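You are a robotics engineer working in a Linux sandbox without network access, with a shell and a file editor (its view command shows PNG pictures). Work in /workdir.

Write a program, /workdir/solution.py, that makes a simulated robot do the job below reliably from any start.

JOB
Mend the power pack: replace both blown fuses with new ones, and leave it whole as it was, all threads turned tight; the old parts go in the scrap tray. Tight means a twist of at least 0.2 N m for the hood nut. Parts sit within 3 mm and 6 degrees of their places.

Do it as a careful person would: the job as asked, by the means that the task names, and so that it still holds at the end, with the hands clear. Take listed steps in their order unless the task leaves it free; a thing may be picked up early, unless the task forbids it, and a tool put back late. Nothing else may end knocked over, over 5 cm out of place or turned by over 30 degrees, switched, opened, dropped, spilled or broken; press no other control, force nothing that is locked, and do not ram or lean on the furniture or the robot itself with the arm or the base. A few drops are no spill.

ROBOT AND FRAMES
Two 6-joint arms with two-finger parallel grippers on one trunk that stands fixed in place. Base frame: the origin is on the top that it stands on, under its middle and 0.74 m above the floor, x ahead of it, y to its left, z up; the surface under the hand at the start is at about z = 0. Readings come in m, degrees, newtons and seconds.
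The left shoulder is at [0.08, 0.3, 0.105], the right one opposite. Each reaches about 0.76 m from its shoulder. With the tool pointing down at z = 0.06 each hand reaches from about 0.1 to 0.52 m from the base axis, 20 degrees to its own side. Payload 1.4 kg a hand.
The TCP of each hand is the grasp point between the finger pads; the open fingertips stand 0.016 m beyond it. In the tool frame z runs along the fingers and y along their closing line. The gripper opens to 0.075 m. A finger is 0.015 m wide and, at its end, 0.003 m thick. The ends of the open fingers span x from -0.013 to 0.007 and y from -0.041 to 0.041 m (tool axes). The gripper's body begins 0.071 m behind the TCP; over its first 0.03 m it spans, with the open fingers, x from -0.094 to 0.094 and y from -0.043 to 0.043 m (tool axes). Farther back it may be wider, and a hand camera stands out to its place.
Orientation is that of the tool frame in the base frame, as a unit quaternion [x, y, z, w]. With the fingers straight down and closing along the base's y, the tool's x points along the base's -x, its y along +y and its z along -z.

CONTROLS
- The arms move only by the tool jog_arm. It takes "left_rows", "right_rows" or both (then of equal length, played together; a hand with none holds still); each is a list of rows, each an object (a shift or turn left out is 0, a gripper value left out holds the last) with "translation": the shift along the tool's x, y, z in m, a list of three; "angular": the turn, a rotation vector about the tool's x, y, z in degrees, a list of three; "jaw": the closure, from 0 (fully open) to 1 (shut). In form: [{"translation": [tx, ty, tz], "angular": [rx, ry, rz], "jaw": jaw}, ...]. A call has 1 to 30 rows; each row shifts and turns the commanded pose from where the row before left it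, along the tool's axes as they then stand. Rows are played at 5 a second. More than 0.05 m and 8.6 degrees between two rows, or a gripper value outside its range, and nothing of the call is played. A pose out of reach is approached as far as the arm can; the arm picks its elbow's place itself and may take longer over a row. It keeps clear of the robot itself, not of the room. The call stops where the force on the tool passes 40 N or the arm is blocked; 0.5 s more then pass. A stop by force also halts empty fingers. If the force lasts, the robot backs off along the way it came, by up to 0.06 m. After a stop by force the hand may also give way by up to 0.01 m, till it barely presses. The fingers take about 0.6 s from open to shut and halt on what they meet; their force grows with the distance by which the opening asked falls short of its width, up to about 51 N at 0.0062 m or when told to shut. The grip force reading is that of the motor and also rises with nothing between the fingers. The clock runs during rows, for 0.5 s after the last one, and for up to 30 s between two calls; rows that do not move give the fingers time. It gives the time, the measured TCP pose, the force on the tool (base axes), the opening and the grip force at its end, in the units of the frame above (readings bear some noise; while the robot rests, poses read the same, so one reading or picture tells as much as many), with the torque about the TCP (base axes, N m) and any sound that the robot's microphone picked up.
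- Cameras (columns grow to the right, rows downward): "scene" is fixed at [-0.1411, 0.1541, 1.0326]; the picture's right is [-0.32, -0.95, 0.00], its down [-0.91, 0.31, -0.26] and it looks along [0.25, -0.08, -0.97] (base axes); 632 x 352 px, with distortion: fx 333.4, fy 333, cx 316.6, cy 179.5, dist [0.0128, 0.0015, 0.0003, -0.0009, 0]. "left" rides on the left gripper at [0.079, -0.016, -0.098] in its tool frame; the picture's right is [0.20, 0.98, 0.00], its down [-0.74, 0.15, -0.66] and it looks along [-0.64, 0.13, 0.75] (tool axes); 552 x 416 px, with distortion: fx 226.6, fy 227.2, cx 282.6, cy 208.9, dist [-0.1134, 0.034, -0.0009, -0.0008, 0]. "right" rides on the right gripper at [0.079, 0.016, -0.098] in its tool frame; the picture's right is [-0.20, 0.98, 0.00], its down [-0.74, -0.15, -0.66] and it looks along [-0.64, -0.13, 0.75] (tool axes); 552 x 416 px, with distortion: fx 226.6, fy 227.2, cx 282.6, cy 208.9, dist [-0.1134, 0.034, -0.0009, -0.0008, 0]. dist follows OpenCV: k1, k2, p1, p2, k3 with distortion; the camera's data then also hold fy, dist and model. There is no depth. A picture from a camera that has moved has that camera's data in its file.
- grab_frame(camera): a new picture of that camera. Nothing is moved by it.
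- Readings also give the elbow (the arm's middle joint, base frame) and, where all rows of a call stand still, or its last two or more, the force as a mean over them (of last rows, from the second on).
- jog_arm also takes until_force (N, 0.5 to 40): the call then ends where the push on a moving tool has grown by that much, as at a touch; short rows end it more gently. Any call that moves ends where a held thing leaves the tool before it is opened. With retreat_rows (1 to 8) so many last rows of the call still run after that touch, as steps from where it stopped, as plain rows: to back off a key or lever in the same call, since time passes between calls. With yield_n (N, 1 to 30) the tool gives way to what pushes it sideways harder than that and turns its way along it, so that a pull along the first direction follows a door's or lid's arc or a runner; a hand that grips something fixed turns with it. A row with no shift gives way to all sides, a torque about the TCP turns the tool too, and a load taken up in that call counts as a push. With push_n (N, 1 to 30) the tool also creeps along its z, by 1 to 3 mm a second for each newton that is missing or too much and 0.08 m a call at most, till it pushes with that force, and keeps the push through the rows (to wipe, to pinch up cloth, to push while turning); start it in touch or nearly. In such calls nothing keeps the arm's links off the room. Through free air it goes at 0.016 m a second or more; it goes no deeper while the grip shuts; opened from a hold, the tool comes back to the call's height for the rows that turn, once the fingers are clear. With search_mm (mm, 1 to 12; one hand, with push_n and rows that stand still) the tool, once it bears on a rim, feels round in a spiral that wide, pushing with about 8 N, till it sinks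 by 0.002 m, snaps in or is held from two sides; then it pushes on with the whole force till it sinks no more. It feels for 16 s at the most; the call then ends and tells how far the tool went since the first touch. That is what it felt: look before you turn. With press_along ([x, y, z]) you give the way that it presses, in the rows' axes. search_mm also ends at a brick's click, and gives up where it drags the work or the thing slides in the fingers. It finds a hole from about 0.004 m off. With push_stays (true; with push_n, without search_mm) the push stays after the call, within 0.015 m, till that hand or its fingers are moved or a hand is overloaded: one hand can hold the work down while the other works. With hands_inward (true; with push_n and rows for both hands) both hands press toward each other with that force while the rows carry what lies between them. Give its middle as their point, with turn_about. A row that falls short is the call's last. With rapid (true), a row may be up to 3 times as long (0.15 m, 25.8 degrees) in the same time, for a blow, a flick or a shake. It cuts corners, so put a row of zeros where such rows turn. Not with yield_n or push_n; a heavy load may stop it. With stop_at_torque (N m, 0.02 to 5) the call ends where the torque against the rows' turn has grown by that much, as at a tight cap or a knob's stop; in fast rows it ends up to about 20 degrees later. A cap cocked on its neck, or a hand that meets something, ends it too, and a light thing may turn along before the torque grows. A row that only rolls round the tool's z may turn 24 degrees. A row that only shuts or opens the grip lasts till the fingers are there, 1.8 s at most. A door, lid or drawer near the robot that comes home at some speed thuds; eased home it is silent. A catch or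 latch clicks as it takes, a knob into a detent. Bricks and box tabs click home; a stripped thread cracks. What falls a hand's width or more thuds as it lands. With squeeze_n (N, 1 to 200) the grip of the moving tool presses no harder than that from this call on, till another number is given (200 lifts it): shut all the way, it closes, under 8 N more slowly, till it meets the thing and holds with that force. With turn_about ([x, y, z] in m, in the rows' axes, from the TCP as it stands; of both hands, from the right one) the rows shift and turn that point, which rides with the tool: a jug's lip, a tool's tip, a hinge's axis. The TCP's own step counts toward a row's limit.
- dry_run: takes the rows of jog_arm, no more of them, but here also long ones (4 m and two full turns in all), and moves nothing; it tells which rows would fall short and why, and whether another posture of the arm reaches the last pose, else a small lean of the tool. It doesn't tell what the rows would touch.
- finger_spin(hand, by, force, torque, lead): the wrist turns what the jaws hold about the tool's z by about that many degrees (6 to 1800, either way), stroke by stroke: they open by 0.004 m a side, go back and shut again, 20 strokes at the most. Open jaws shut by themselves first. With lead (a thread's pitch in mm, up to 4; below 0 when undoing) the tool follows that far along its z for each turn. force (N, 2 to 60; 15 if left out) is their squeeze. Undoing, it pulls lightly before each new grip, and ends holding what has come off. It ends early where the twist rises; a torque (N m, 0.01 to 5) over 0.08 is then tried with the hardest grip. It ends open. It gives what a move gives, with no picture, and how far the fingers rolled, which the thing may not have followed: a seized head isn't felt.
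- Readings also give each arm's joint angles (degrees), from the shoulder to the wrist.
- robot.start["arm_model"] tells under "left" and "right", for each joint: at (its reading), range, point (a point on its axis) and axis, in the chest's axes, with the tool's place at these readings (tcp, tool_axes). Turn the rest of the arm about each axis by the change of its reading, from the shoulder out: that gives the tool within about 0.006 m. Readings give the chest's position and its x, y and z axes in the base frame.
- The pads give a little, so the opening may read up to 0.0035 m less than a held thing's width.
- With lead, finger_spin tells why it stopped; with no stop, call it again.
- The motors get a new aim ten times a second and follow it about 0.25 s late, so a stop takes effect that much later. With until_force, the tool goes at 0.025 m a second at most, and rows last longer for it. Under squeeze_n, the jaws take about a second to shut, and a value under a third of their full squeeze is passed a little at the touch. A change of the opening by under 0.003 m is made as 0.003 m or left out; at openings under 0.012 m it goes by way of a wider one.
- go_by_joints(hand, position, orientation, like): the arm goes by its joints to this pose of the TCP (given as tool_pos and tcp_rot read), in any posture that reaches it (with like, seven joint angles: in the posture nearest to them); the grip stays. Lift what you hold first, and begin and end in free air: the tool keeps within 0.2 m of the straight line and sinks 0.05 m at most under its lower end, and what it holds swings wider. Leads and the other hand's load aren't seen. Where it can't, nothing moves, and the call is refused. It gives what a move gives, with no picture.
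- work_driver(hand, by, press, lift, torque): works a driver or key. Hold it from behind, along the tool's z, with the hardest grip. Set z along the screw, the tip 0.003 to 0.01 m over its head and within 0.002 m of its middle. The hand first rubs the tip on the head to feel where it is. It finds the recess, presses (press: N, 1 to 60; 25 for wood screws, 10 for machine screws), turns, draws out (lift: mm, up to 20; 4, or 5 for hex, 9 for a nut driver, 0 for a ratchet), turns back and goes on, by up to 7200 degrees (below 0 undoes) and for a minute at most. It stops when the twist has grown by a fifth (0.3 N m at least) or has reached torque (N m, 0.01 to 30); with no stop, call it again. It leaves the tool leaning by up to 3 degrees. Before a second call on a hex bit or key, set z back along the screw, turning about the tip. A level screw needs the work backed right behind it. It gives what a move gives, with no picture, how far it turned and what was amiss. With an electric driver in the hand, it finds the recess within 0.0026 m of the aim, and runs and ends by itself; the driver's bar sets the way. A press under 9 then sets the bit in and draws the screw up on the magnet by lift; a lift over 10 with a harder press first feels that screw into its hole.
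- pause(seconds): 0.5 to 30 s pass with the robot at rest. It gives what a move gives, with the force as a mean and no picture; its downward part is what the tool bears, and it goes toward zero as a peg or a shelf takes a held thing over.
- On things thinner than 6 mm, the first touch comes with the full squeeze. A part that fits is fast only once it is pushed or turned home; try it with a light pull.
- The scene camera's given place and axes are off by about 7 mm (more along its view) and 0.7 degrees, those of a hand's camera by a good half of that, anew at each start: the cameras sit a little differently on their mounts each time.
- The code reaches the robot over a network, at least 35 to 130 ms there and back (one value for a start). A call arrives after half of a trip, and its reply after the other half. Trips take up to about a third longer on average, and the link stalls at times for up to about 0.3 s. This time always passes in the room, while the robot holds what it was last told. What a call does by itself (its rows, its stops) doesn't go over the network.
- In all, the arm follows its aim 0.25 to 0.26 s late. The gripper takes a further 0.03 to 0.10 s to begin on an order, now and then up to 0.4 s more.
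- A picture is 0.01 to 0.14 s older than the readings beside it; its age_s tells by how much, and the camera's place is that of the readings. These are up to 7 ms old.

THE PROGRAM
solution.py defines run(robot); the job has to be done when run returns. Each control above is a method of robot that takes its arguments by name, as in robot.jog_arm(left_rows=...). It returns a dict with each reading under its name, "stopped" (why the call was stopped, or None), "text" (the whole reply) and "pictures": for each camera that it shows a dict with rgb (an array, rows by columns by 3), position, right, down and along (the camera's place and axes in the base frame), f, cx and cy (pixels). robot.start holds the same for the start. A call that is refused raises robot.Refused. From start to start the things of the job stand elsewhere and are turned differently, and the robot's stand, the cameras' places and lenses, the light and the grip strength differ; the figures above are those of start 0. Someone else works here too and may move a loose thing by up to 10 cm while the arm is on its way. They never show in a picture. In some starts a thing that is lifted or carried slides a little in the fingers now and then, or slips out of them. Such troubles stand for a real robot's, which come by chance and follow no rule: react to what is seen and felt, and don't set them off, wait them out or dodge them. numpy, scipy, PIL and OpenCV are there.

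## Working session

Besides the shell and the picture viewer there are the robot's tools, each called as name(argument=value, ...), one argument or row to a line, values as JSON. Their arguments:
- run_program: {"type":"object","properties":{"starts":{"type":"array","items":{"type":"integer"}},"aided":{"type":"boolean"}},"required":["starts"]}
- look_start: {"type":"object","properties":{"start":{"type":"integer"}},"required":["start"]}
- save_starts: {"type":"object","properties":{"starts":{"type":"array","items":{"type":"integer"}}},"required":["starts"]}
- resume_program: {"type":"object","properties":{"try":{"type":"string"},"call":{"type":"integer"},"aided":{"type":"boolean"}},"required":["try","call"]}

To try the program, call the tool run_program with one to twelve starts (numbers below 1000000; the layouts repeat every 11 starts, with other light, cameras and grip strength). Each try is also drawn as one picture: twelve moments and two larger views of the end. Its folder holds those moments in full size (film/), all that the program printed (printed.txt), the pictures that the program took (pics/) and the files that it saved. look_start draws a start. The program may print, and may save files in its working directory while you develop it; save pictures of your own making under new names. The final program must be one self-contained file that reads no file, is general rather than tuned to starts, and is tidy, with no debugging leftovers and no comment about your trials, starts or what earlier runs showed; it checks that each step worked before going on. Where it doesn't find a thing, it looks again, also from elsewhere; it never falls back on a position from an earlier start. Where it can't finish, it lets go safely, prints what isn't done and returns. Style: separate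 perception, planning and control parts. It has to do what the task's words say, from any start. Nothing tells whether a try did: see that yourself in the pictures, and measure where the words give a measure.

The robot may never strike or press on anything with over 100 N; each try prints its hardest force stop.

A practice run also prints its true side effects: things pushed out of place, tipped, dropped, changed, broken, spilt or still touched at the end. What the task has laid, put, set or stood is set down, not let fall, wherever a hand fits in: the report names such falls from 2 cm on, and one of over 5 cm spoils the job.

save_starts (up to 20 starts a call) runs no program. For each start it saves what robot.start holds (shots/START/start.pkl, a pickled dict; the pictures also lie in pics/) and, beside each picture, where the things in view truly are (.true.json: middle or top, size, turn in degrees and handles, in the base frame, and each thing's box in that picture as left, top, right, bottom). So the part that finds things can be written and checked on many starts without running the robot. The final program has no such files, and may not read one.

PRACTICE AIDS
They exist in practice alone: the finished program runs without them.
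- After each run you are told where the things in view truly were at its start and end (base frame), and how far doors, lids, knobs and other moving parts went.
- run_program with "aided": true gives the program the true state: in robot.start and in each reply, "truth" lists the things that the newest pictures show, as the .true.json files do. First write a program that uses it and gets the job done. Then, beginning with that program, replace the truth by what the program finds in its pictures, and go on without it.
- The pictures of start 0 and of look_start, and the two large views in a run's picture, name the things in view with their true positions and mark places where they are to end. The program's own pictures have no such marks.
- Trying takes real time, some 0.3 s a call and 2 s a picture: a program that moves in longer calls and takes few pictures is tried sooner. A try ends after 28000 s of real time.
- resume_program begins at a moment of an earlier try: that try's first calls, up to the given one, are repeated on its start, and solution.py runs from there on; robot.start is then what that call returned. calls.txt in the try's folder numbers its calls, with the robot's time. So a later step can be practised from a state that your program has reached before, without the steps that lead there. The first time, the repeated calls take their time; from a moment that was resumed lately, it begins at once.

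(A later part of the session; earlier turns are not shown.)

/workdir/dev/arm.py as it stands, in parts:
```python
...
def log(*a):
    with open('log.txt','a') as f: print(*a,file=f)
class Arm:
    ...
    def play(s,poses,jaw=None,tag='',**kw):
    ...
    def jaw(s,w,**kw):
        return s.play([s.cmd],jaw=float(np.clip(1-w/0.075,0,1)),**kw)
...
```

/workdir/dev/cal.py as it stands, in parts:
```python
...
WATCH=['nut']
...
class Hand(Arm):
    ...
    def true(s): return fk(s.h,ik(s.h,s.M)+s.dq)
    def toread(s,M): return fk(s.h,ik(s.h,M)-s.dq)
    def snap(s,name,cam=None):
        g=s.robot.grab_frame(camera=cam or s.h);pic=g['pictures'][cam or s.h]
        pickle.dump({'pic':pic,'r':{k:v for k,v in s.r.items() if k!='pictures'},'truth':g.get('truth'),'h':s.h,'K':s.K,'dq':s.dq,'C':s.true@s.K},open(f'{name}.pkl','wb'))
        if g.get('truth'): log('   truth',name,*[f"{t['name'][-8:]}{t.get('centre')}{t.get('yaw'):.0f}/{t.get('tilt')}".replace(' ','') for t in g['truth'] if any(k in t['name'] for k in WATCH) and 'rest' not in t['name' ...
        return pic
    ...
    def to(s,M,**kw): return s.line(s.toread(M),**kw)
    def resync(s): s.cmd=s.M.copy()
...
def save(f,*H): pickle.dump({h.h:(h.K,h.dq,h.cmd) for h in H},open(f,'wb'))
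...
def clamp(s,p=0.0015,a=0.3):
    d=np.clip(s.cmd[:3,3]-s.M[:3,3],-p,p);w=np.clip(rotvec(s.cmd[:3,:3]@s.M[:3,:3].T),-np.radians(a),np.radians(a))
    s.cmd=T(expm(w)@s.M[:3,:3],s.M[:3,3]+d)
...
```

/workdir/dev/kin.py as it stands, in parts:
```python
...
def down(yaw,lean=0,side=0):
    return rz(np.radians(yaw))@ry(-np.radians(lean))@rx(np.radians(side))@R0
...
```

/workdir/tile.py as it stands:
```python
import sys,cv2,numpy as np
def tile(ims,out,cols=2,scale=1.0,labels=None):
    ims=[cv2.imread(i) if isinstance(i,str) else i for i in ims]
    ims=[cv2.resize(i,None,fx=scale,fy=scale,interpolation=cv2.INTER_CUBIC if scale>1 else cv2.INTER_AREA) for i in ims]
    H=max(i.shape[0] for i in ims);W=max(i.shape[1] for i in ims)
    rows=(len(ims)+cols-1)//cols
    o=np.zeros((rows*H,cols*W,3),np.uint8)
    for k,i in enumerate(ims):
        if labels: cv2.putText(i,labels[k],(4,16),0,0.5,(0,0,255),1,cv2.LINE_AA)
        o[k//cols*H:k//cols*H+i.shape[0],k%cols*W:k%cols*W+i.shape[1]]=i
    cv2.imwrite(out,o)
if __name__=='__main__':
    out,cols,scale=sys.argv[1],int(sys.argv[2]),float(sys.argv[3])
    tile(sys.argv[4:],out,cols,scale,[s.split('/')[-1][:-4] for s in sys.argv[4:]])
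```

```bash
cd /workdir; ls; ls dev runs; cat solution.py; wc -l dev/*.py
```

```text
__pycache__
dev
pics
runs
shots
show.py
solution.py
start0
tile.py
tmp
dev:
__pycache__
arm.py
ba.py
cal.py
cam.py
finger.p
finger.py
finger2.p
finger2.py
fit.py
kfit.py
kfit2.py
kin.py

runs:
002_start1
003_start0
004_start6
007_start0
007_start5
007_start6
007_start8
008_start6
009_start6
010_start6
011_start6
012_start6
013_start6
014_start6
015_start6
016_start6
017_start0
017_start5
017_start6
018_start6
019_start6
020_start6
import sys; sys.path.insert(0,'/workdir/dev')
from cal import *
import cal
cal.WATCH[:]=['nut','chassis']
def run(robot):
    R=Hand(robot,'right','/workdir/runs/019_start6/s9.p')
    R.see_hood('a');c=R.true[:3,3]-[0,0,0.003];R.cmd=R.toread(T(down(70),R.true[:3,3]-[0,0,0.0066]))
    c[:2]=[0.1345,-0.1325]
    y0=70;A,B=180,-50
    for k in range(9):
        R.play([R.toread(T(down(y),c+[0,0,0.001*(y-y0)/360])) for y in np.linspace(y0,B,14)[1:]],rapid=True,tag='turn')
        c=c+[0,0,0.001*(B-y0)/360];y0=A
        R.snap(f'b{k}')
        R.jaw(0.04);R.clamp()
        R.play([R.toread(T(down(y),c+[0,0,0.003])) for y in np.linspace(B,A,12)[1:]],rapid=True);R.clamp()
        R.jaw(0,squeeze_n=30)
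    save('s10.p',R)
    for y in np.arange(A-10,B,-10):
        R.to(T(down(y),c),ang=5,tag='fine');R.snap('f')
   46 dev/arm.py
   21 dev/ba.py
   91 dev/cal.py
   38 dev/cam.py
   64 dev/finger.py
   79 dev/finger2.py
   68 dev/fit.py
   23 dev/kfit.py
   25 dev/kfit2.py
   63 dev/kin.py
  518 total
```

```bash
cd /workdir; cat dev/kin.py dev/arm.py dev/cam.py
```

```text
import numpy as np
from scipy.spatial.transform import Rotation as Rot
np.set_printoptions(precision=4,suppress=True,linewidth=170)
def rx(a):
    c,s=np.cos(a),np.sin(a);return np.array([[1,0,0],[0,c,-s],[0,s,c]])
def ry(a):
    c,s=np.cos(a),np.sin(a);return np.array([[c,0,s],[0,1,0],[-s,0,c]])
def rz(a):
    c,s=np.cos(a),np.sin(a);return np.array([[c,-s,0],[s,c,0],[0,0,1]])
R0=np.diag([-1.,1,-1])
SIDE={'left':1,'right':-1}
LIM=np.array([[-148,173],[-88,118],[2,175],[-88,88],[2,178],[-118,118.]])
TCP=np.array([0.044,0,0.1663])
def T(R,p):
    M=np.eye(4);M[:3,:3]=R;M[:3,3]=p;return M
def inv(M):
    return T(M[:3,:3].T,-M[:3,:3].T@M[:3,3])
def down(yaw,lean=0,side=0):
    return rz(np.radians(yaw))@ry(-np.radians(lean))@rx(np.radians(side))@R0
def chain(h,q):
    s=SIDE[h];a=np.radians(q)
    B=rz(-s*a[0]);th=a[1]+a[2]+a[3]-np.pi
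    p0=np.array([0.06,0.3*s,0.105])
    p1=p0+B@[0.02,0,0]
    p2=p1+B@ry(a[1])@[0,0,0.264]
    p3=p2+B@ry(a[1]+a[2]-np.pi/2)@[0.245,0,0.06]
    R4=B@ry(th)
    W=p3+R4@[0,0,-0.074]
    R5=R4@rx(s*(a[4]-np.pi/2))
    R=R5@rz(s*a[5])@R0
    pts=[p0,p1,p2,p3,W,W]
    ax=[np.array([0,0,-s]),B[:,1],B[:,1],B[:,1],s*R4[:,0],s*R5[:,2]]
    return T(R,W+R@TCP),np.array(pts),np.array(ax)
def fk(h,q): return chain(h,q)[0]
def ik(h,M):
    s=SIDE[h];R=M[:3,:3]
    W=M[:3,3]-R@TCP-[0.06,0.3*s,0.105]
    phi=np.arctan2(W[1],W[0])
    N=rz(-phi)@R@R0
    th=np.arctan2(N[0,2],N[2,2]);be=-np.arcsin(np.clip(N[1,2],-1,1));ga=np.arctan2(N[1,0],N[1,1])
    r=np.hypot(W[0],W[1])-0.02+0.074*np.sin(th);z=W[2]+0.074*np.cos(th)
    L1,L2=0.264,np.hypot(0.245,0.06);d=np.hypot(r,z)
    c=(d*d-L1*L1-L2*L2)/(2*L1*L2)
    if abs(c)>1: return None
    e=np.arccos(c)
    a2=np.arctan2(r,z)-np.arctan2(L2*np.sin(e),L1+L2*c)
    a3=e+np.arctan2(0.06,0.245)
    return np.degrees([-s*phi,a2,a3,th+np.pi-a2-a3,s*be+np.pi/2,s*ga])
def margin(q):
    return -99 if q is None else min((q-LIM[:,0]).min(),(LIM[:,1]-q).min())
def read_pose(r,h): return T(Rot.from_quat(r[h+'_tcp_rot']).as_matrix(),r[h+'_tool_pos'])
def read_q(r,h): return np.delete(np.array(r[h+'_joint angles'],float),2)
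def rotvec(R): return Rot.from_matrix(R).as_rotvec()
def expm(v): return Rot.from_rotvec(v).as_matrix()
if __name__=='__main__':
    import pickle
    for i in range(4):
        s=pickle.load(open(f'../shots/{i}/start.pkl','rb'))
        for h in SIDE:
            M=read_pose(s,h);q=read_q(s,h)
            print(fk(h,q)[:3,3]-M[:3,3],np.degrees(rotvec(fk(h,q)[:3,:3].T@M[:3,:3])),ik(h,M)-q)
    for h in SIDE:
        q=np.array([30,10,100,60,70,40.]);print(ik(h,fk(h,q)))
from kin import *
import pickle,time
def log(*a):
    with open('log.txt','a') as f: print(*a,file=f)
class Arm:
    def __init__(s,robot,h):
        s.robot=robot;s.h=h;s.take(robot.start);s.cmd=s.M.copy();s.n=0
    def take(s,r):
        s.r=r;s.M=read_pose(r,s.h);s.q=read_q(r,s.h);s.F=np.array(r[s.h+'_force']);s.w=r[s.h+'_grip_width'];return r
    def note(s,tag=''):
        r=s.r
        extra=[l for l in r['text'].split('\n') if not any(l.startswith(k) for k in ('t:','left_','right_','chest','left joints','right joints'))]
        log(f"[{r['t']:.1f}] {tag} {s.h[0]} p",s.M[:3,3],'cmd-p',np.round((s.cmd[:3,3]-s.M[:3,3])*1e3,1),np.round(np.degrees(rotvec(s.cmd[:3,:3]@s.M[:3,:3].T)),1),'q',s.q,'F',s.F,'T',r[s.h+'_ft_torque'],'w',s.w,r[s.h+'_grasp_force'],r['stopped'] or '',extra or '')
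    def play(s,poses,jaw=None,tag='',**kw):
        for k in range(0,len(poses),30):
            rows=[];c=s.cmd
            for P in poses[k:k+30]:
                D=inv(c)@P;row={'translation':D[:3,3].tolist(),'angular':np.degrees(rotvec(D[:3,:3])).tolist()}
                if jaw is not None: row['jaw']=jaw
                rows.append(row);c=P
            s.take(s.robot.jog_arm(**{s.h+'_rows':rows},**kw));s.cmd=c;s.note(tag)
        return s.r
    def line(s,M,step=0.02,ang=7,**kw):
        A=s.cmd;rv=rotvec(A[:3,:3].T@M[:3,:3]);d=M[:3,3]-A[:3,3]
        n=int(max(1,np.ceil(np.linalg.norm(d)/step-1e-6),np.ceil(np.degrees(np.linalg.norm(rv))/ang)))
        return s.play([T(A[:3,:3]@expm(rv*t),A[:3,3]+d*t) for t in np.arange(1,n+1)/n],**kw)
    def shift(s,d,**kw):
        M=s.cmd.copy();M[:3,3]+=d;return s.line(M,**kw)
    def joints(s,*qs,**kw):
        q0=ik(s.h,s.cmd);P=[]
        for q in qs:
            q=ik(s.h,q) if np.shape(q)==(4,4) else np.array(q,float)
            assert margin(q)>0.5,q
            n=1
            while True:
                Ps=[fk(s.h,q0+(q-q0)*t) for t in np.arange(n+1)/n]
                if all(np.linalg.norm(a[:3,3]-b[:3,3])<0.035 and np.linalg.norm(rotvec(a[:3,:3].T@b[:3,:3]))<np.radians(8) for a,b in zip(Ps,Ps[1:])): break
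                n+=1
            P+=Ps[1:];q0=q
        return s.play(P,**kw)
    def jaw(s,w,**kw):
        return s.play([s.cmd],jaw=float(np.clip(1-w/0.075,0,1)),**kw)
    def snap(s,name,cam=None):
        g=s.robot.grab_frame(camera=cam or s.h);pic=g['pictures'][cam or s.h]
        pickle.dump({'pic':pic,'r':{k:v for k,v in s.r.items() if k!='pictures'},'truth':g.get('truth'),'h':s.h,'cmd':s.cmd},open(f'{name}.pkl','wb'))
        return pic
from kin import *
import cv2,pickle,sys
sys.path.insert(0,'/workdir')
from tile import tile
def campose(pic):
    R=np.stack([pic['right'],pic['down'],pic['along']],1)
    U,_,V=np.linalg.svd(R)
    return T(U@V,pic['position'])
def proj(pic,C,P):
    X=(np.asarray(P,float)-C[:3,3])@C[:3,:3]
    z=np.maximum(X[...,2],1e-4);x=X[...,0]/z;y=X[...,1]/z
    k1,k2,p1,p2,k3=pic['dist'];r2=x*x+y*y;g=1+r2*(k1+r2*(k2+r2*k3))
    u=x*g+2*p1*x*y+p2*(r2+2*x*x);v=y*g+p1*(r2+2*y*y)+2*p2*x*y
    return np.stack([pic['f']*u+pic['cx'],pic['fy']*v+pic['cy']],-1)
def rays(pic,C,uv):
    K=np.array([[pic['f'],0,pic['cx']],[0,pic['fy'],pic['cy']],[0,0,1]])
    n=cv2.undistortPointsIter(np.asarray(uv,float).reshape(-1,1,2),K,np.asarray(pic['dist'],float),None,None,(3,30,1e-9)).reshape(-1,2)
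    d=np.c_[n,np.ones(len(n))]@C[:3,:3].T
    return d/np.linalg.norm(d,axis=1,keepdims=True)
def onplane(pic,C,uv,z):
    d=rays(pic,C,uv);return C[:3,3]+d*((z-C[2,3])/d[:,2:3])
def rect(pic,C,O,xr,yr,z,res):
    """top view in the frame O; columns = local x, rows = -local y"""
    xs=np.arange(xr[0],xr[1],res);ys=np.arange(yr[1],yr[0],-res)
    X,Y=np.meshgrid(xs,ys);P=np.stack([X,Y,np.full_like(X,z)],-1)@O[:3,:3].T+O[:3,3]
    uv=proj(pic,C,P).astype(np.float32)
    return cv2.remap(pic['rgb'],uv[...,0],uv[...,1],cv2.INTER_CUBIC)
PACK=T(rz(-np.pi/2),[0.135,-0.06,0])
def load(f): return pickle.load(open(f,'rb'))
def grid(im,xr,yr,res,step=0.01):
    im=im[:,:,::-1].copy()
    for x in np.arange(np.ceil(xr[0]/step),xr[1]/step)*step:
        c=int(round((x-xr[0])/res));cv2.line(im,(c,0),(c,8),(0,255,255),1);cv2.putText(im,f'{x*1e3:.0f}',(c-10,20),0,0.35,(0,255,255),1)
        for y in np.arange(np.ceil(yr[0]/step),yr[1]/step)*step:
            cv2.circle(im,(c,int(round((yr[1]-y)/res))),1,(0,255,255),-1)
    for y in np.arange(np.ceil(yr[0]/step),yr[1]/step)*step:
        c=int(round((yr[1]-y)/res));cv2.putText(im,f'{y*1e3:.0f}',(0,c+4),0,0.35,(0,255,255),1)
    return im
```

```bash
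cd /workdir; cat dev/fit.py dev/cal.py; cat show.py
```

```text
from cam import *
from scipy.optimize import least_squares
from scipy.ndimage import map_coordinates
def seg(a,b,n,inward):
    a,b=np.array(a,float),np.array(b,float)
    P=a+(b-a)*((np.arange(n)+.5)/n)[:,None]
    return P,np.tile((b-a)/np.linalg.norm(b-a),(n,1)),np.tile(np.array(inward,float),(n,1))
def slot_edges(w=0.00236,y0=0.024,y1=0.050,z=0.09):
    E=[]
    for x in np.arange(-6,7)*0.008:
        for s in (1,-1):
            E.append(seg([x-w/2,s*(y0+.002),z],[x-w/2,s*(y1-.002),z],5,[1,0,0]))
            E.append(seg([x+w/2,s*(y0+.002),z],[x+w/2,s*(y1-.002),z],5,[-1,0,0]))
            E.append(seg([x-w/4,s*y0,z],[x+w/4,s*y0,z],1,[0,s,0]))
            E.append(seg([x-w/4,s*y1,z],[x+w/4,s*y1,z],1,[0,-s,0]))
    return [np.concatenate(e) for e in zip(*E)]
def search(pic,img,C,P,Tn,In,rng):
    """img falls toward In"""
    u=proj(pic,C,P);t=proj(pic,C,P+Tn*1e-4)-u;t/=np.linalg.norm(t,axis=1,keepdims=True)
    n=np.stack([-t[:,1],t[:,0]],1);n*=np.sign(((proj(pic,C,P+In*1e-4)-u)*n).sum(1))[:,None]
    s=np.arange(-rng-1,rng+1.01,0.25)
    X=u[:,None]+s[None,:,None]*n[:,None]
    v=map_coordinates(img,[X[...,1],X[...,0]],order=1,cval=np.nan)
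    g=v[:,:-4]-v[:,4:];s=s[2:-2]
    g=np.nan_to_num(g,nan=-9);k=g[:,1:-1].argmax(1)+1;i=np.arange(len(k))
    a,b,c=g[i,k-1],g[i,k],g[i,k+1];ok=(b>=a)&(b>=c)&(a>-8)&(c>-8)
    # centroid of the peak
    idx=np.clip(k[:,None]+np.arange(-4,5),0,g.shape[1]-1);wt=np.clip(g[i[:,None],idx]-0.4*b[:,None],0,None)
    d=(wt*s[idx]).sum(1)/np.maximum(wt.sum(1),1e-9)
    return u+n*d[:,None],n,b*ok
def delta(C,x,c=np.zeros(3)):
    R=expm(x[3:6]);return T(R,c-R@c+x[:3])@C
def coarse(pic,C,O,z=0.09):
    res=0.0005;xr=(-.1,.1);yr=(-.09,.09)
    im=rect(pic,C,O,xr,yr,z,res)[...,2].astype(np.float32)
    cl=cv2.morphologyEx(im,cv2.MORPH_CLOSE,np.ones((1,11)));r=np.clip((cl-im)/(cl+10),0,.4)
    best=(-1,)
    for sc in np.arange(0.88,1.13,0.02):
        for a in np.radians(np.arange(-8,8.1,1.5)):
            X,Y=np.meshgrid(np.arange(-130,131)*res,-np.arange(-120,121)*res)
            x=(X*np.cos(a)+Y*np.sin(a))/sc;y=(-X*np.sin(a)+Y*np.cos(a))/sc
            t=(np.abs((x+.004)%.008-.004)<.0015)&(np.abs(x)<.052)&(np.abs(np.abs(y)-.037)<.013)
            m=cv2.matchTemplate(r,t.astype(np.float32),cv2.TM_CCOEFF_NORMED)
            _,v,_,l=cv2.minMaxLoc(m)
            if v>best[0]: best=(v,sc,a,xr[0]+(l[0]+130)*res,yr[1]-(l[1]+120)*res)
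    v,sc,a,x,y=best
    Cl=inv(O)@C;Cl[:3,3]=(Cl[:3,3]-[x,y,z])/sc+[0,0,z];Cl=T(rz(-a),[0,0,0])@Cl
    return O@Cl,best
def refine(pic,C,O,E=None):
    P,Tn,In=E or slot_edges()
    img=np.log(cv2.GaussianBlur(pic['rgb'][...,2].astype(np.float32),(0,0),0.5)+10)
    Cl=inv(O)@C
    for rng in (3,3,3,2,2,1.5,1.5):
        m,n,b=search(pic,img,Cl,P,Tn,In,rng);ok=b>0.08
        f=lambda x:((proj(pic,delta(Cl,x),P[ok])-m[ok])*n[ok]).sum(1)
        r=least_squares(f,np.zeros(6),loss='cauchy',f_scale=0.15*rng,x_scale=[1e-3]*3+[1e-2]*3)
        Cl=delta(Cl,r.x)
    return O@Cl,(P[ok],m[ok],n[ok],r.fun,In[ok])
if __name__=='__main__':
    import glob
    out={}
    for f in sorted(glob.glob(sys.argv[1]+'/[LR]*.pkl')):
        d=load(f);p=d['pic'];C0=campose(p)
        C,b=coarse(p,C0,PACK);C,o=refine(p,C,PACK)
        Mt=C@inv(C0)@read_pose(d['r'],d['h'])
        print(f[-7:],np.round(b,3),len(o[3]),'%.2f'%np.median(abs(o[3])),np.round((C[:3,3]-C0[:3,3])*1e3,1),np.round(np.degrees(rotvec(C[:3,:3]@C0[:3,:3].T)),2),'tcp',np.round((Mt[:3,3]-d['r'][d['h']+'_tool_pos'])*1e3,1))
        out[f]=(C,o)
    pickle.dump(out,open(sys.argv[1]+'/fit.p','wb'))
from fit import *
from arm import *
import itertools
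WATCH=['nut']
FV=np.array([[6.7,2.5,15.6],[5.8,0,15.6],[6.6,8.55,-14],[6.35,23.76,-50],[-5.0,-.48,15],[-51,2.4,-35],[6.5,3.05,14],[6.4,7.72,-12]])*1e-3
FSEG=[(1,0,2,.3,.7,[0,0,-1]),(6,7,8,.05,.8,[0,-1,0]),(2,3,14,.15,.92,[0,-1,0]),(4,5,14,.1,.95,[0,1,0])]
def fsamples(w,K):
    P=[];Tn=[];In=[]
    for s in (1,-1):
        for k,(a,b,n,t0,t1,i) in enumerate(FSEG):
            if k>=3 and s*(K[1,3]-s*w/2)>-0.012: continue
            A,B=[FV[j]*[1,s,1]+[0,s*w/2,0] for j in (a,b)]
            for t in np.linspace(t0,t1,n):
                P.append(A+(B-A)*t);Tn.append((B-A)/np.linalg.norm(B-A));In.append(np.array(i)*[1,s,1])
    return np.array(P),np.array(Tn),np.array(In,float)
def calib_mount(p,w,K):
    img=cv2.GaussianBlur(p['rgb'].astype(np.float32).max(2),(0,0),0.6);lg=np.log(img+40)
    P,Tn,In=fsamples(w,K)
    u=proj(p,K,P);t=proj(p,K,P+Tn*1e-4)-u;t/=np.linalg.norm(t,axis=1,keepdims=True)
    n=np.stack([-t[:,1],t[:,0]],1);n*=np.sign(((proj(p,K,P+In*1e-4)-u)*n).sum(1))[:,None]
    G=np.array(list(itertools.product(np.arange(-9,9.1,1),np.arange(-9,9.1,1),np.arange(-18,18.1,2))))@K[:3,:3].T
    U=proj(p,K,P[None]-G[:,None]*1e-3);f=lambda U:map_coordinates(lg,[U[...,1],U[...,0]],order=1)
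    x=np.r_[G[np.clip(f(U-2.5*n)-f(U+2.5*n),-.3,.3).mean(1).argmax()],0,0,0]
    mt=lambda x:T(expm(np.radians(x[3:]))@K[:3,:3],K[:3,3]+x[:3]*1e-3)
    for rng in (4,2,2):
        m,n,b=search(p,img,mt(x),P,Tn,In,rng);ok=b>4
        r=least_squares(lambda y:np.r_[((proj(p,mt(y),P[ok])-m[ok])*n[ok]).sum(1),y/np.array([5,5,5,.25,.25,.25])*.5],x,loss='soft_l1',f_scale=0.4);x=r.x
    log('mount',x,np.median(abs(r.fun)))
    return mt(x)
class Hand(Arm):
    def __init__(s,robot,h,state=None):
        super().__init__(robot,h);s.dq=np.zeros(6)
        if state:
            s.K,s.dq,s.cmd=load(state)[h]
        else:
            p=robot.start['pictures'][h];s.K=calib_mount(p,s.w,inv(s.M)@campose(p))
    @property
    def true(s): return fk(s.h,ik(s.h,s.M)+s.dq)
    def toread(s,M): return fk(s.h,ik(s.h,M)-s.dq)
    def snap(s,name,cam=None):
        g=s.robot.grab_frame(camera=cam or s.h);pic=g['pictures'][cam or s.h]
        pickle.dump({'pic':pic,'r':{k:v for k,v in s.r.items() if k!='pictures'},'truth':g.get('truth'),'h':s.h,'K':s.K,'dq':s.dq,'C':s.true@s.K},open(f'{name}.pkl','wb'))
        if g.get('truth'): log('   truth',name,*[f"{t['name'][-8:]}{t.get('centre')}{t.get('yaw'):.0f}/{t.get('tilt')}".replace(' ','') for t in g['truth'] if any(k in t['name'] for k in WATCH) and 'rest' not in t['name']])
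        return pic
    def see_hood(s,name,first=False,O=PACK):
        p=s.snap(name);C=s.true@s.K
        if first: C,b=coarse(p,C,O)
        C,o=refine(p,C,O);M=C@inv(s.K)
        log('hood',len(o[3]),np.median(abs(o[3])).round(2),'moved',((M[:3,3]-s.true[:3,3])*1e3).round(1),'true',M[:3,3])
        s.dq=ik(s.h,M)-ik(s.h,s.M);log('dq',s.dq)
    def go(s,*Ms,**kw): return s.joints(*[s.toread(M) for M in Ms],**kw)
    def to(s,M,**kw): return s.line(s.toread(M),**kw)
    def resync(s): s.cmd=s.M.copy()
    def call(s,name,**kw):
        s.take(getattr(s.robot,name)(**kw));s.note(name);return s.r
def save(f,*H): pickle.dump({h.h:(h.K,h.dq,h.cmd) for h in H},open(f,'wb'))
def board_edges(z=0.046,a=0.082,b=0.052):
    E=[seg([-a+.003,-b,z],[a-.003,-b,z],50,[0,1,0]),seg([-a+.003,b,z],[a-.003,b,z],50,[0,-1,0]),seg([-a,-b+.003,z],[-a,b-.003,z],34,[1,0,0]),seg([a,-b+.003,z],[a,b-.003,z],34,[-1,0,0])]
    return [np.concatenate(e) for e in zip(*E)]
def refine_board(pic,C,O,E=None):
    P,Tn,In=E or board_edges()
    f=cv2.GaussianBlur(pic['rgb'].astype(np.float32),(0,0),0.5);img=f.mean(2)
    green=(f[...,1]-np.maximum(f[...,0],f[...,2]))/(f[...,1]+10)
    Cl=C0=inv(O)@C;x=np.zeros(6);c=C0[:3,3]
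    for rng in (7,5,3,2,2):
        m,n,b=search(pic,img,Cl,P,Tn,In,rng)
        u=m+3.5*n;ok=(b>12)&(map_coordinates(green,[u[:,1],u[:,0]],order=1)>0.12)
        fn=lambda x:np.r_[((proj(pic,delta(C0,x,c),P[ok])-m[ok])*n[ok]).sum(1),x[:3]/0.003*.3,x[3:]/0.01*.3]
        r=least_squares(fn,x,loss='cauchy',f_scale=0.15*rng,x_scale=[1e-3]*3+[1e-2]*3);x=r.x
        Cl=delta(C0,x,c)
    return O@Cl,(P[ok],m[ok],n[ok],r.fun[:-6],In[ok])
def see_board(s,name,O=PACK):
    p=s.snap(name);C=s.true@s.K
    C,o=refine_board(p,C,O);M=C@inv(s.K)
    log('board',len(o[3]),np.median(abs(o[3])).round(2),'moved',((M[:3,3]-s.true[:3,3])*1e3).round(1),'true',M[:3,3],np.degrees(rotvec(M[:3,:3]@R0.T)).round(1))
    s.dq=ik(s.h,M)-ik(s.h,s.M)
Hand.see_board=see_board
def clamp(s,p=0.0015,a=0.3):
    d=np.clip(s.cmd[:3,3]-s.M[:3,3],-p,p);w=np.clip(rotvec(s.cmd[:3,:3]@s.M[:3,:3].T),-np.radians(a),np.radians(a))
    s.cmd=T(expm(w)@s.M[:3,:3],s.M[:3,3]+d)
def settle(s,M,tol=0.0007,n=5):
    for k in range(n):
        s.clamp();G=s.toread(M);d=G[:3,3]-s.M[:3,3];w=rotvec(G[:3,:3]@s.M[:3,:3].T)
        if np.abs(d*[1,1,.6]).max()<tol and np.abs(w).max()<np.radians(0.5): break
        s.play([T(expm(.7*w)@s.cmd[:3,:3],s.cmd[:3,3]+.8*d)],tag='settle %s'%(d*1e3).round(1))
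    s.clamp()
def hood_pose(s,name,O):
    p=s.snap(name);C0=s.true@s.K
    C,b=coarse(p,C0,O);C,o=refine(p,C,O)
    H=C0@inv(C)@O;log('hoodpose',H[:3,3],np.degrees(rotvec(H[:3,:3])).round(2),len(o[3]));return H
Hand.clamp=clamp;Hand.settle=settle;Hand.hood_pose=hood_pose
import sys,glob,pickle,os,cv2
from tile import tile
run=sys.argv[1];cols=int(sys.argv[2]);sc=float(sys.argv[3]);crop=eval(sys.argv[4]) if sys.argv[4]!='-' else None
fs=[f'{run}/{n}.pkl' for n in sys.argv[5:]] or sorted(glob.glob(run+'/*.pkl'),key=os.path.getmtime)
ims=[pickle.load(open(f,'rb'))['pic']['rgb'][:,:,::-1].copy() for f in fs]
if crop: ims=[i[crop[1]:crop[3],crop[0]:crop[2]] for i in ims]
tile(ims,'/workdir/tmp/a.png',cols,sc,[os.path.basename(f)[:-4] for f in fs])
```

```bash
cd /workdir; ls runs/020_start6 | head -40; tail -40 runs/020_start6/log.txt | cut -c1-330; tail -12 runs/020_start6/calls.txt; cat tile.py
```

```text
a.pkl
b0.pkl
b1.pkl
b2.pkl
b3.pkl
b4.pkl
b5.pkl
b6.pkl
b7.pkl
b8.pkl
calls.txt
f.pkl
film
film.png
log.txt
pics
printed.txt
s10.p
solution.py
[541.3] fine r p [ 0.1325 -0.125   0.1116] cmd-p [ 0.  -0.8 -2.9] [-0.4  0.5 -0.4] q [ 80.1 -18.5 123.   72.9  90.  -70.5] F [-0.6 -0.4  2.1] T [-0.1, 0.15, 0.06] w 0.0245 27.9  
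   truth f hoodnut[0.258,0.044,0.007]-5/0 hoodnut[0.136,-0.133,0.097]50/0 chassis[0.136,-0.061,0.051]-90/0
[542.4] fine r p [ 0.1326 -0.1251  0.1111] cmd-p [-0.  -0.6 -2.5] [-0.5  0.5 -0.6] q [ 79.3 -17.1 122.   72.3  90.  -61.7] F [ 1.  -1.8  2.6] T [-0.14, 0.24, 0.05] w 0.0245 28.4  
   truth f hoodnut[0.258,0.044,0.007]-5/0 hoodnut[0.136,-0.133,0.097]40/0 chassis[0.136,-0.061,0.051]-90/0
[543.5] fine r p [ 0.1329 -0.1255  0.1109] cmd-p [-0.2 -0.2 -2.4] [-0.6  0.4 -0.6] q [ 77.9 -15.8 121.   71.9  89.8 -53. ] F [-0.8 -0.4  1.2] T [-0.13, -0.01, 0.07] w 0.0245 28.0  
   truth f hoodnut[0.258,0.044,0.007]-5/0 hoodnut[0.136,-0.133,0.097]30/0 chassis[0.136,-0.061,0.051]-90/0
[544.5] fine r p [ 0.133  -0.1253  0.1107] cmd-p [-0.2 -0.4 -2.3] [-0.4  0.7 -0.5] q [ 76.6 -14.2 119.9  71.6  90.  -44. ] F [ 0.1 -3.1 -0.5] T [0.07, -0.08, 0.07] w 0.0245 28.3  
   truth f hoodnut[0.258,0.044,0.007]-5/0 hoodnut[0.136,-0.133,0.097]19/0 chassis[0.136,-0.061,0.051]-90/0
[545.6] fine r p [ 0.133  -0.1254  0.1107] cmd-p [-0.1 -0.2 -2.4] [-0.3  0.3 -0.7] q [ 74.9 -13.  119.   71.5  89.7 -36. ] F [-0.8 -0.4  0.6] T [0.01, 0.19, 0.04] w 0.0245 28.2  
   truth f hoodnut[0.258,0.044,0.007]-5/0 hoodnut[0.136,-0.133,0.097]10/0 chassis[0.136,-0.061,0.051]-90/0
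[546.7] fine r p [ 0.133  -0.1255  0.1105] cmd-p [ 0.1 -0.1 -2.2] [-0.3  0.2 -0.8] q [ 73.2 -12.1 118.3  71.3  89.6 -27.8] F [ 0.3 -0.7 -0.2] T [-0.01, -0.15, 0.07] w 0.0245 28.3  
   truth f hoodnut[0.258,0.044,0.007]-5/0 hoodnut[0.136,-0.133,0.097]-1/0 chassis[0.136,-0.061,0.051]-90/0
[547.8] fine r p [ 0.1332 -0.1256  0.1102] cmd-p [ 0.1  0.1 -1.9] [-0.2  0.2 -0.3] q [ 71.3 -11.4 117.8  71.1  89.6 -19.2] F [-1.  -1.  -0.3] T [-0.03, -0.08, 0.05] w 0.0245 28.5  
   truth f hoodnut[0.258,0.044,0.007]-5/0 hoodnut[0.136,-0.133,0.097]-11/0 chassis[0.136,-0.061,0.051]-90/0
[548.9] fine r p [ 0.133  -0.1255  0.1099] cmd-p [ 0.5 -0.  -1.6] [-0.3  0.3 -0.6] q [ 69.6 -11.  117.5  70.9  89.7 -11.2] F [-0.2 -2.6  0.6] T [0.13, 0.12, 0.07] w 0.0245 28.7  
   truth f hoodnut[0.258,0.044,0.007]-5/0 hoodnut[0.136,-0.133,0.097]-21/0 chassis[0.136,-0.061,0.051]-90/0
[549.9] fine r p [ 0.1335 -0.1256  0.1098] cmd-p [ 0.2  0.1 -1.5] [-0.3  0.4 -0.4] q [ 67.6 -10.8 117.4  70.8  89.8  -3. ] F [-0.9  1.6  2.1] T [-0.09, -0.01, 0.05] w 0.0245 27.7  
   truth f hoodnut[0.258,0.044,0.007]-5/0 hoodnut[0.136,-0.133,0.097]-31/0 chassis[0.136,-0.061,0.051]-90/0
[551.0] fine r p [ 0.1334 -0.1255  0.1097] cmd-p [ 0.6  0.  -1.3] [-0.2  0.4 -0.7] q [ 65.9 -10.8 117.4  70.8  89.9   5. ] F [1.1 1.5 1.9] T [0.06, 0.17, 0.04] w 0.0245 27.7  
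   truth f hoodnut[0.258,0.044,0.007]-5/0 hoodnut[0.136,-0.133,0.097]-41/0 chassis[0.136,-0.061,0.051]-90/0
[552.0] fine r p [ 0.1337 -0.1256  0.1095] cmd-p [ 0.5  0.1 -1. ] [-0.2  0.2 -0.6] q [ 63.8 -11.  117.7  70.8  89.6  12.9] F [0.8 0.1 2.4] T [0.11, 0.09, 0.03] w 0.0245 28.0  
   truth f hoodnut[0.258,0.044,0.007]-5/0 hoodnut[0.136,-0.133,0.097]-51/0 chassis[0.136,-0.061,0.051]-90/0
[553.1] fine r p [ 0.1339 -0.1257  0.1094] cmd-p [ 0.5  0.2 -0.8] [-0.2  0.5 -0.4] q [ 62.  -11.6 118.2  70.9  89.8  21.4] F [0.9 0.6 2. ] T [0.03, 0.06, 0.06] w 0.0245 28.5  
   truth f hoodnut[0.258,0.044,0.007]-5/0 hoodnut[0.136,-0.133,0.097]-61/0 chassis[0.136,-0.061,0.051]-90/0
[554.1] fine r p [ 0.1344 -0.1258  0.1095] cmd-p [ 0.3  0.2 -0.8] [-0.   0.3 -0.7] q [ 60.1 -12.1 118.6  71.2  89.7  29.3] F [0.2 2.3 0.6] T [-0.09, 0.01, 0.03] w 0.0245 28.3  
   truth f hoodnut[0.258,0.044,0.007]-5/0 hoodnut[0.136,-0.133,0.097]-71/0 chassis[0.136,-0.061,0.051]-90/0
[555.2] fine r p [ 0.1347 -0.1259  0.1094] cmd-p [ 0.2  0.3 -0.6] [-0.   0.1 -0.2] q [ 58.3 -13.  119.4  71.3  89.7  37.9] F [1.  2.1 2.1] T [-0.18, 0.03, 0.03] w 0.0245 27.8  
   truth f hoodnut[0.258,0.044,0.007]-5/0 hoodnut[0.136,-0.133,0.097]-81/0 chassis[0.136,-0.061,0.051]-90/0
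[556.2] fine r p [ 0.1348 -0.1259  0.1094] cmd-p [ 0.3  0.2 -0.5] [-0.1  0.1 -0.4] q [ 56.8 -14.2 120.3  71.6  89.6  46.2] F [1.  2.3 1.4] T [-0.21, 0.07, 0.08] w 0.0245 27.8  
   truth f hoodnut[0.258,0.044,0.007]-5/0 hoodnut[0.136,-0.133,0.097]-91/0 chassis[0.136,-0.061,0.051]-90/0
[557.3] fine r p [ 0.1343 -0.1258  0.1095] cmd-p [ 1.   0.1 -0.4] [ 0.1  0.1 -0.7] q [ 55.6 -15.3 121.2  72.   89.6  54.8] F [ 0.5 -0.3  0. ] T [-0.06, 0.06, 0.05] w 0.0245 28.2  
   truth f hoodnut[0.258,0.044,0.007]-5/0 hoodnut[0.136,-0.133,0.097]-101/0 chassis[0.136,-0.061,0.051]-90/0
[558.4] fine r p [ 0.1353 -0.126   0.1095] cmd-p [ 0.1  0.2 -0.3] [ 0.  -0.  -0.5] q [ 54.2 -16.8 122.3  72.4  89.5  63.4] F [-0.7  1.4 -0.2] T [-0.12, -0.11, 0.05] w 0.0245 28.4  
   truth f hoodnut[0.258,0.044,0.007]-5/0 hoodnut[0.136,-0.133,0.097]-111/0 chassis[0.136,-0.061,0.051]-90/0
[559.5] fine r p [ 0.1351 -0.1261  0.1096] cmd-p [ 0.4  0.2 -0.2] [ 0.2  0.1 -0.8] q [ 53.5 -18.5 123.5  72.9  89.6  72.6] F [ 1.4 -0.7  0.7] T [0.13, 0.03, 0.04] w 0.0245 28.4  
   truth f hoodnut[0.258,0.044,0.007]-5/0 hoodnut[0.136,-0.133,0.097]-121/0 chassis[0.136,-0.061,0.051]-90/0
[560.5] fine r p [ 0.1355 -0.1263  0.1098] cmd-p [ 0.1  0.4 -0.2] [ 0.1  0.3 -0.7] q [ 53.  -20.4 124.7  73.4  89.8  82.1] F [1.8 2.5 1.7] T [-0.11, 0.19, 0.12] w 0.0245 28.0  
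   truth f hoodnut[0.258,0.044,0.007]-5/0 hoodnut[0.136,-0.133,0.097]-131/0 chassis[0.136,-0.061,0.051]-90/0
[561.6] fine r p [ 0.1356 -0.1263  0.1099] cmd-p [ 0.   0.3 -0.1] [ 0.1  0.1 -1.7] q [ 52.7 -21.8 125.6  74.   89.6  90.8] F [-0.1  0.2  0. ] T [0.06, -0.22, 0.15] w 0.0245 26.8  
   truth f hoodnut[0.258,0.044,0.007]-5/0 hoodnut[0.136,-0.133,0.097]-140/0 chassis[0.136,-0.061,0.051]-90/0
448 556.2 s jog_arm
449 556.3 s grab_frame
450 557.3 s jog_arm
451 557.3 s grab_frame
452 558.4 s jog_arm
453 558.5 s grab_frame
454 559.5 s jog_arm
455 559.5 s grab_frame
456 560.5 s jog_arm
457 560.6 s grab_frame
458 561.6 s jog_arm
459 561.6 s grab_frame
import sys,cv2,numpy as np
def tile(ims,out,cols=2,scale=1.0,labels=None):
    ims=[cv2.imread(i) if isinstance(i,str) else i for i in ims]
    ims=[cv2.resize(i,None,fx=scale,fy=scale,interpolation=cv2.INTER_CUBIC if scale>1 else cv2.INTER_AREA) for i in ims]
    H=max(i.shape[0] for i in ims);W=max(i.shape[1] for i in ims)
    rows=(len(ims)+cols-1)//cols
    o=np.zeros((rows*H,cols*W,3),np.uint8)
    for k,i in enumerate(ims):
        if labels: cv2.putText(i,labels[k],(4,16),0,0.5,(0,0,255),1,cv2.LINE_AA)
        o[k//cols*H:k//cols*H+i.shape[0],k%cols*W:k%cols*W+i.shape[1]]=i
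    cv2.imwrite(out,o)
if __name__=='__main__':
    out,cols,scale=sys.argv[1],int(sys.argv[2]),float(sys.argv[3])
    tile(sys.argv[4:],out,cols,scale,[s.split('/')[-1][:-4] for s in sys.argv[4:]])
```

View /workdir/start0/pics/000_scene.png

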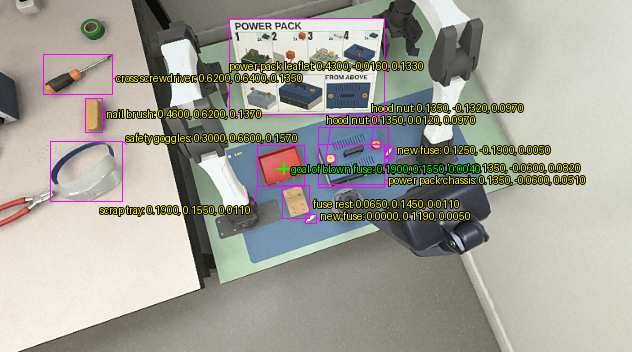

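```bash
cd /workdir; cat > solution.py <<'E'
import sys; sys.path.insert(0,'/workdir/dev')
from cal import *
import cal
cal.WATCH[:]=['nut','chassis','hood']
def run(robot):
    R=Hand(robot,'right','/workdir/runs/020_start6/s10.p');R.resync()
    log(robot.start['text'])
    c=R.true[:3,3].copy();log(c)
    R.jaw(0.04);R.clamp()
    R.play([R.toread(T(down(y),c+[0,0,0.001])) for y in np.linspace(-40,90,8)[1:]],rapid=True);R.clamp()
    R.jaw(0,squeeze_n=30);R.clamp()
    save('s11.p',R)
    for y in np.arange(87,30,-3):
        R.to(T(down(y),c),ang=5,tag='fine');R.snap('f')
E
```

```text
(no output)
```

resume_program(
  try="020_start6",
  call=459,
  aided=true,
)

```text
start 6: the program ran to its end; ended at 582 s after 41 calls; force stops 0; side effects: pp nut1 is still touched; picture: runs/021_start6/film.png
truly, at the start (base frame, m): power pack hood middle [0.135, -0.06, 0.082], turned -90.0 degrees; new fuse middle [0.0, 0.2, 0.005], turned 114.0 degrees; new fuse middle [0.1, 0.066, 0.005], turned 141.0 degrees; hood nut middle [0.135, 0.012, 0.097], turned -90.0 degrees; scrap tray top [0.19, 0.155, 0.004], turned -90.0 degrees; scrap tray middle [0.19, 0.155, 0.011], turned -90.0 degrees; power pack leaflet middle [0.454, -0.019, 0.133], turned -76.0 degrees; nail brush middle [0.46, 0.62, 0.137], turned -10.0 degrees; power pack chassis middle [0.135, -0.06, 0.051], turned -90.0 degrees; fuse rest middle [0.065, 0.145, 0.011], turned -90.0 degrees; cross screwdriver middle [0.62, 0.64, 0.135], turned -70.0 degrees
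truly, at the end (base frame, m): power pack hood middle [0.136, -0.06, 0.082], turned -89.0 degrees; new fuse middle [0.0, 0.2, 0.005], turned 114.0 degrees; new fuse middle [0.1, 0.066, 0.005], turned 141.0 degrees; hood nut middle [0.258, 0.044, 0.007], turned -5.0 degrees; hood nut middle [0.136, -0.133, 0.097], turned -171.0 degrees; scrap tray top [0.19, 0.155, 0.004], turned -90.0 degrees; power pack chassis middle [0.136, -0.061, 0.051], turned -90.0 degrees; scrap tray middle [0.19, 0.155, 0.011], turned -90.0 degrees; fuse rest middle [0.065, 0.145, 0.011], turned -90.0 degrees; power pack leaflet middle [0.454, -0.019, 0.133], turned -76.0 degrees; nail brush middle [0.46, 0.62, 0.137], turned -10.0 degrees
```

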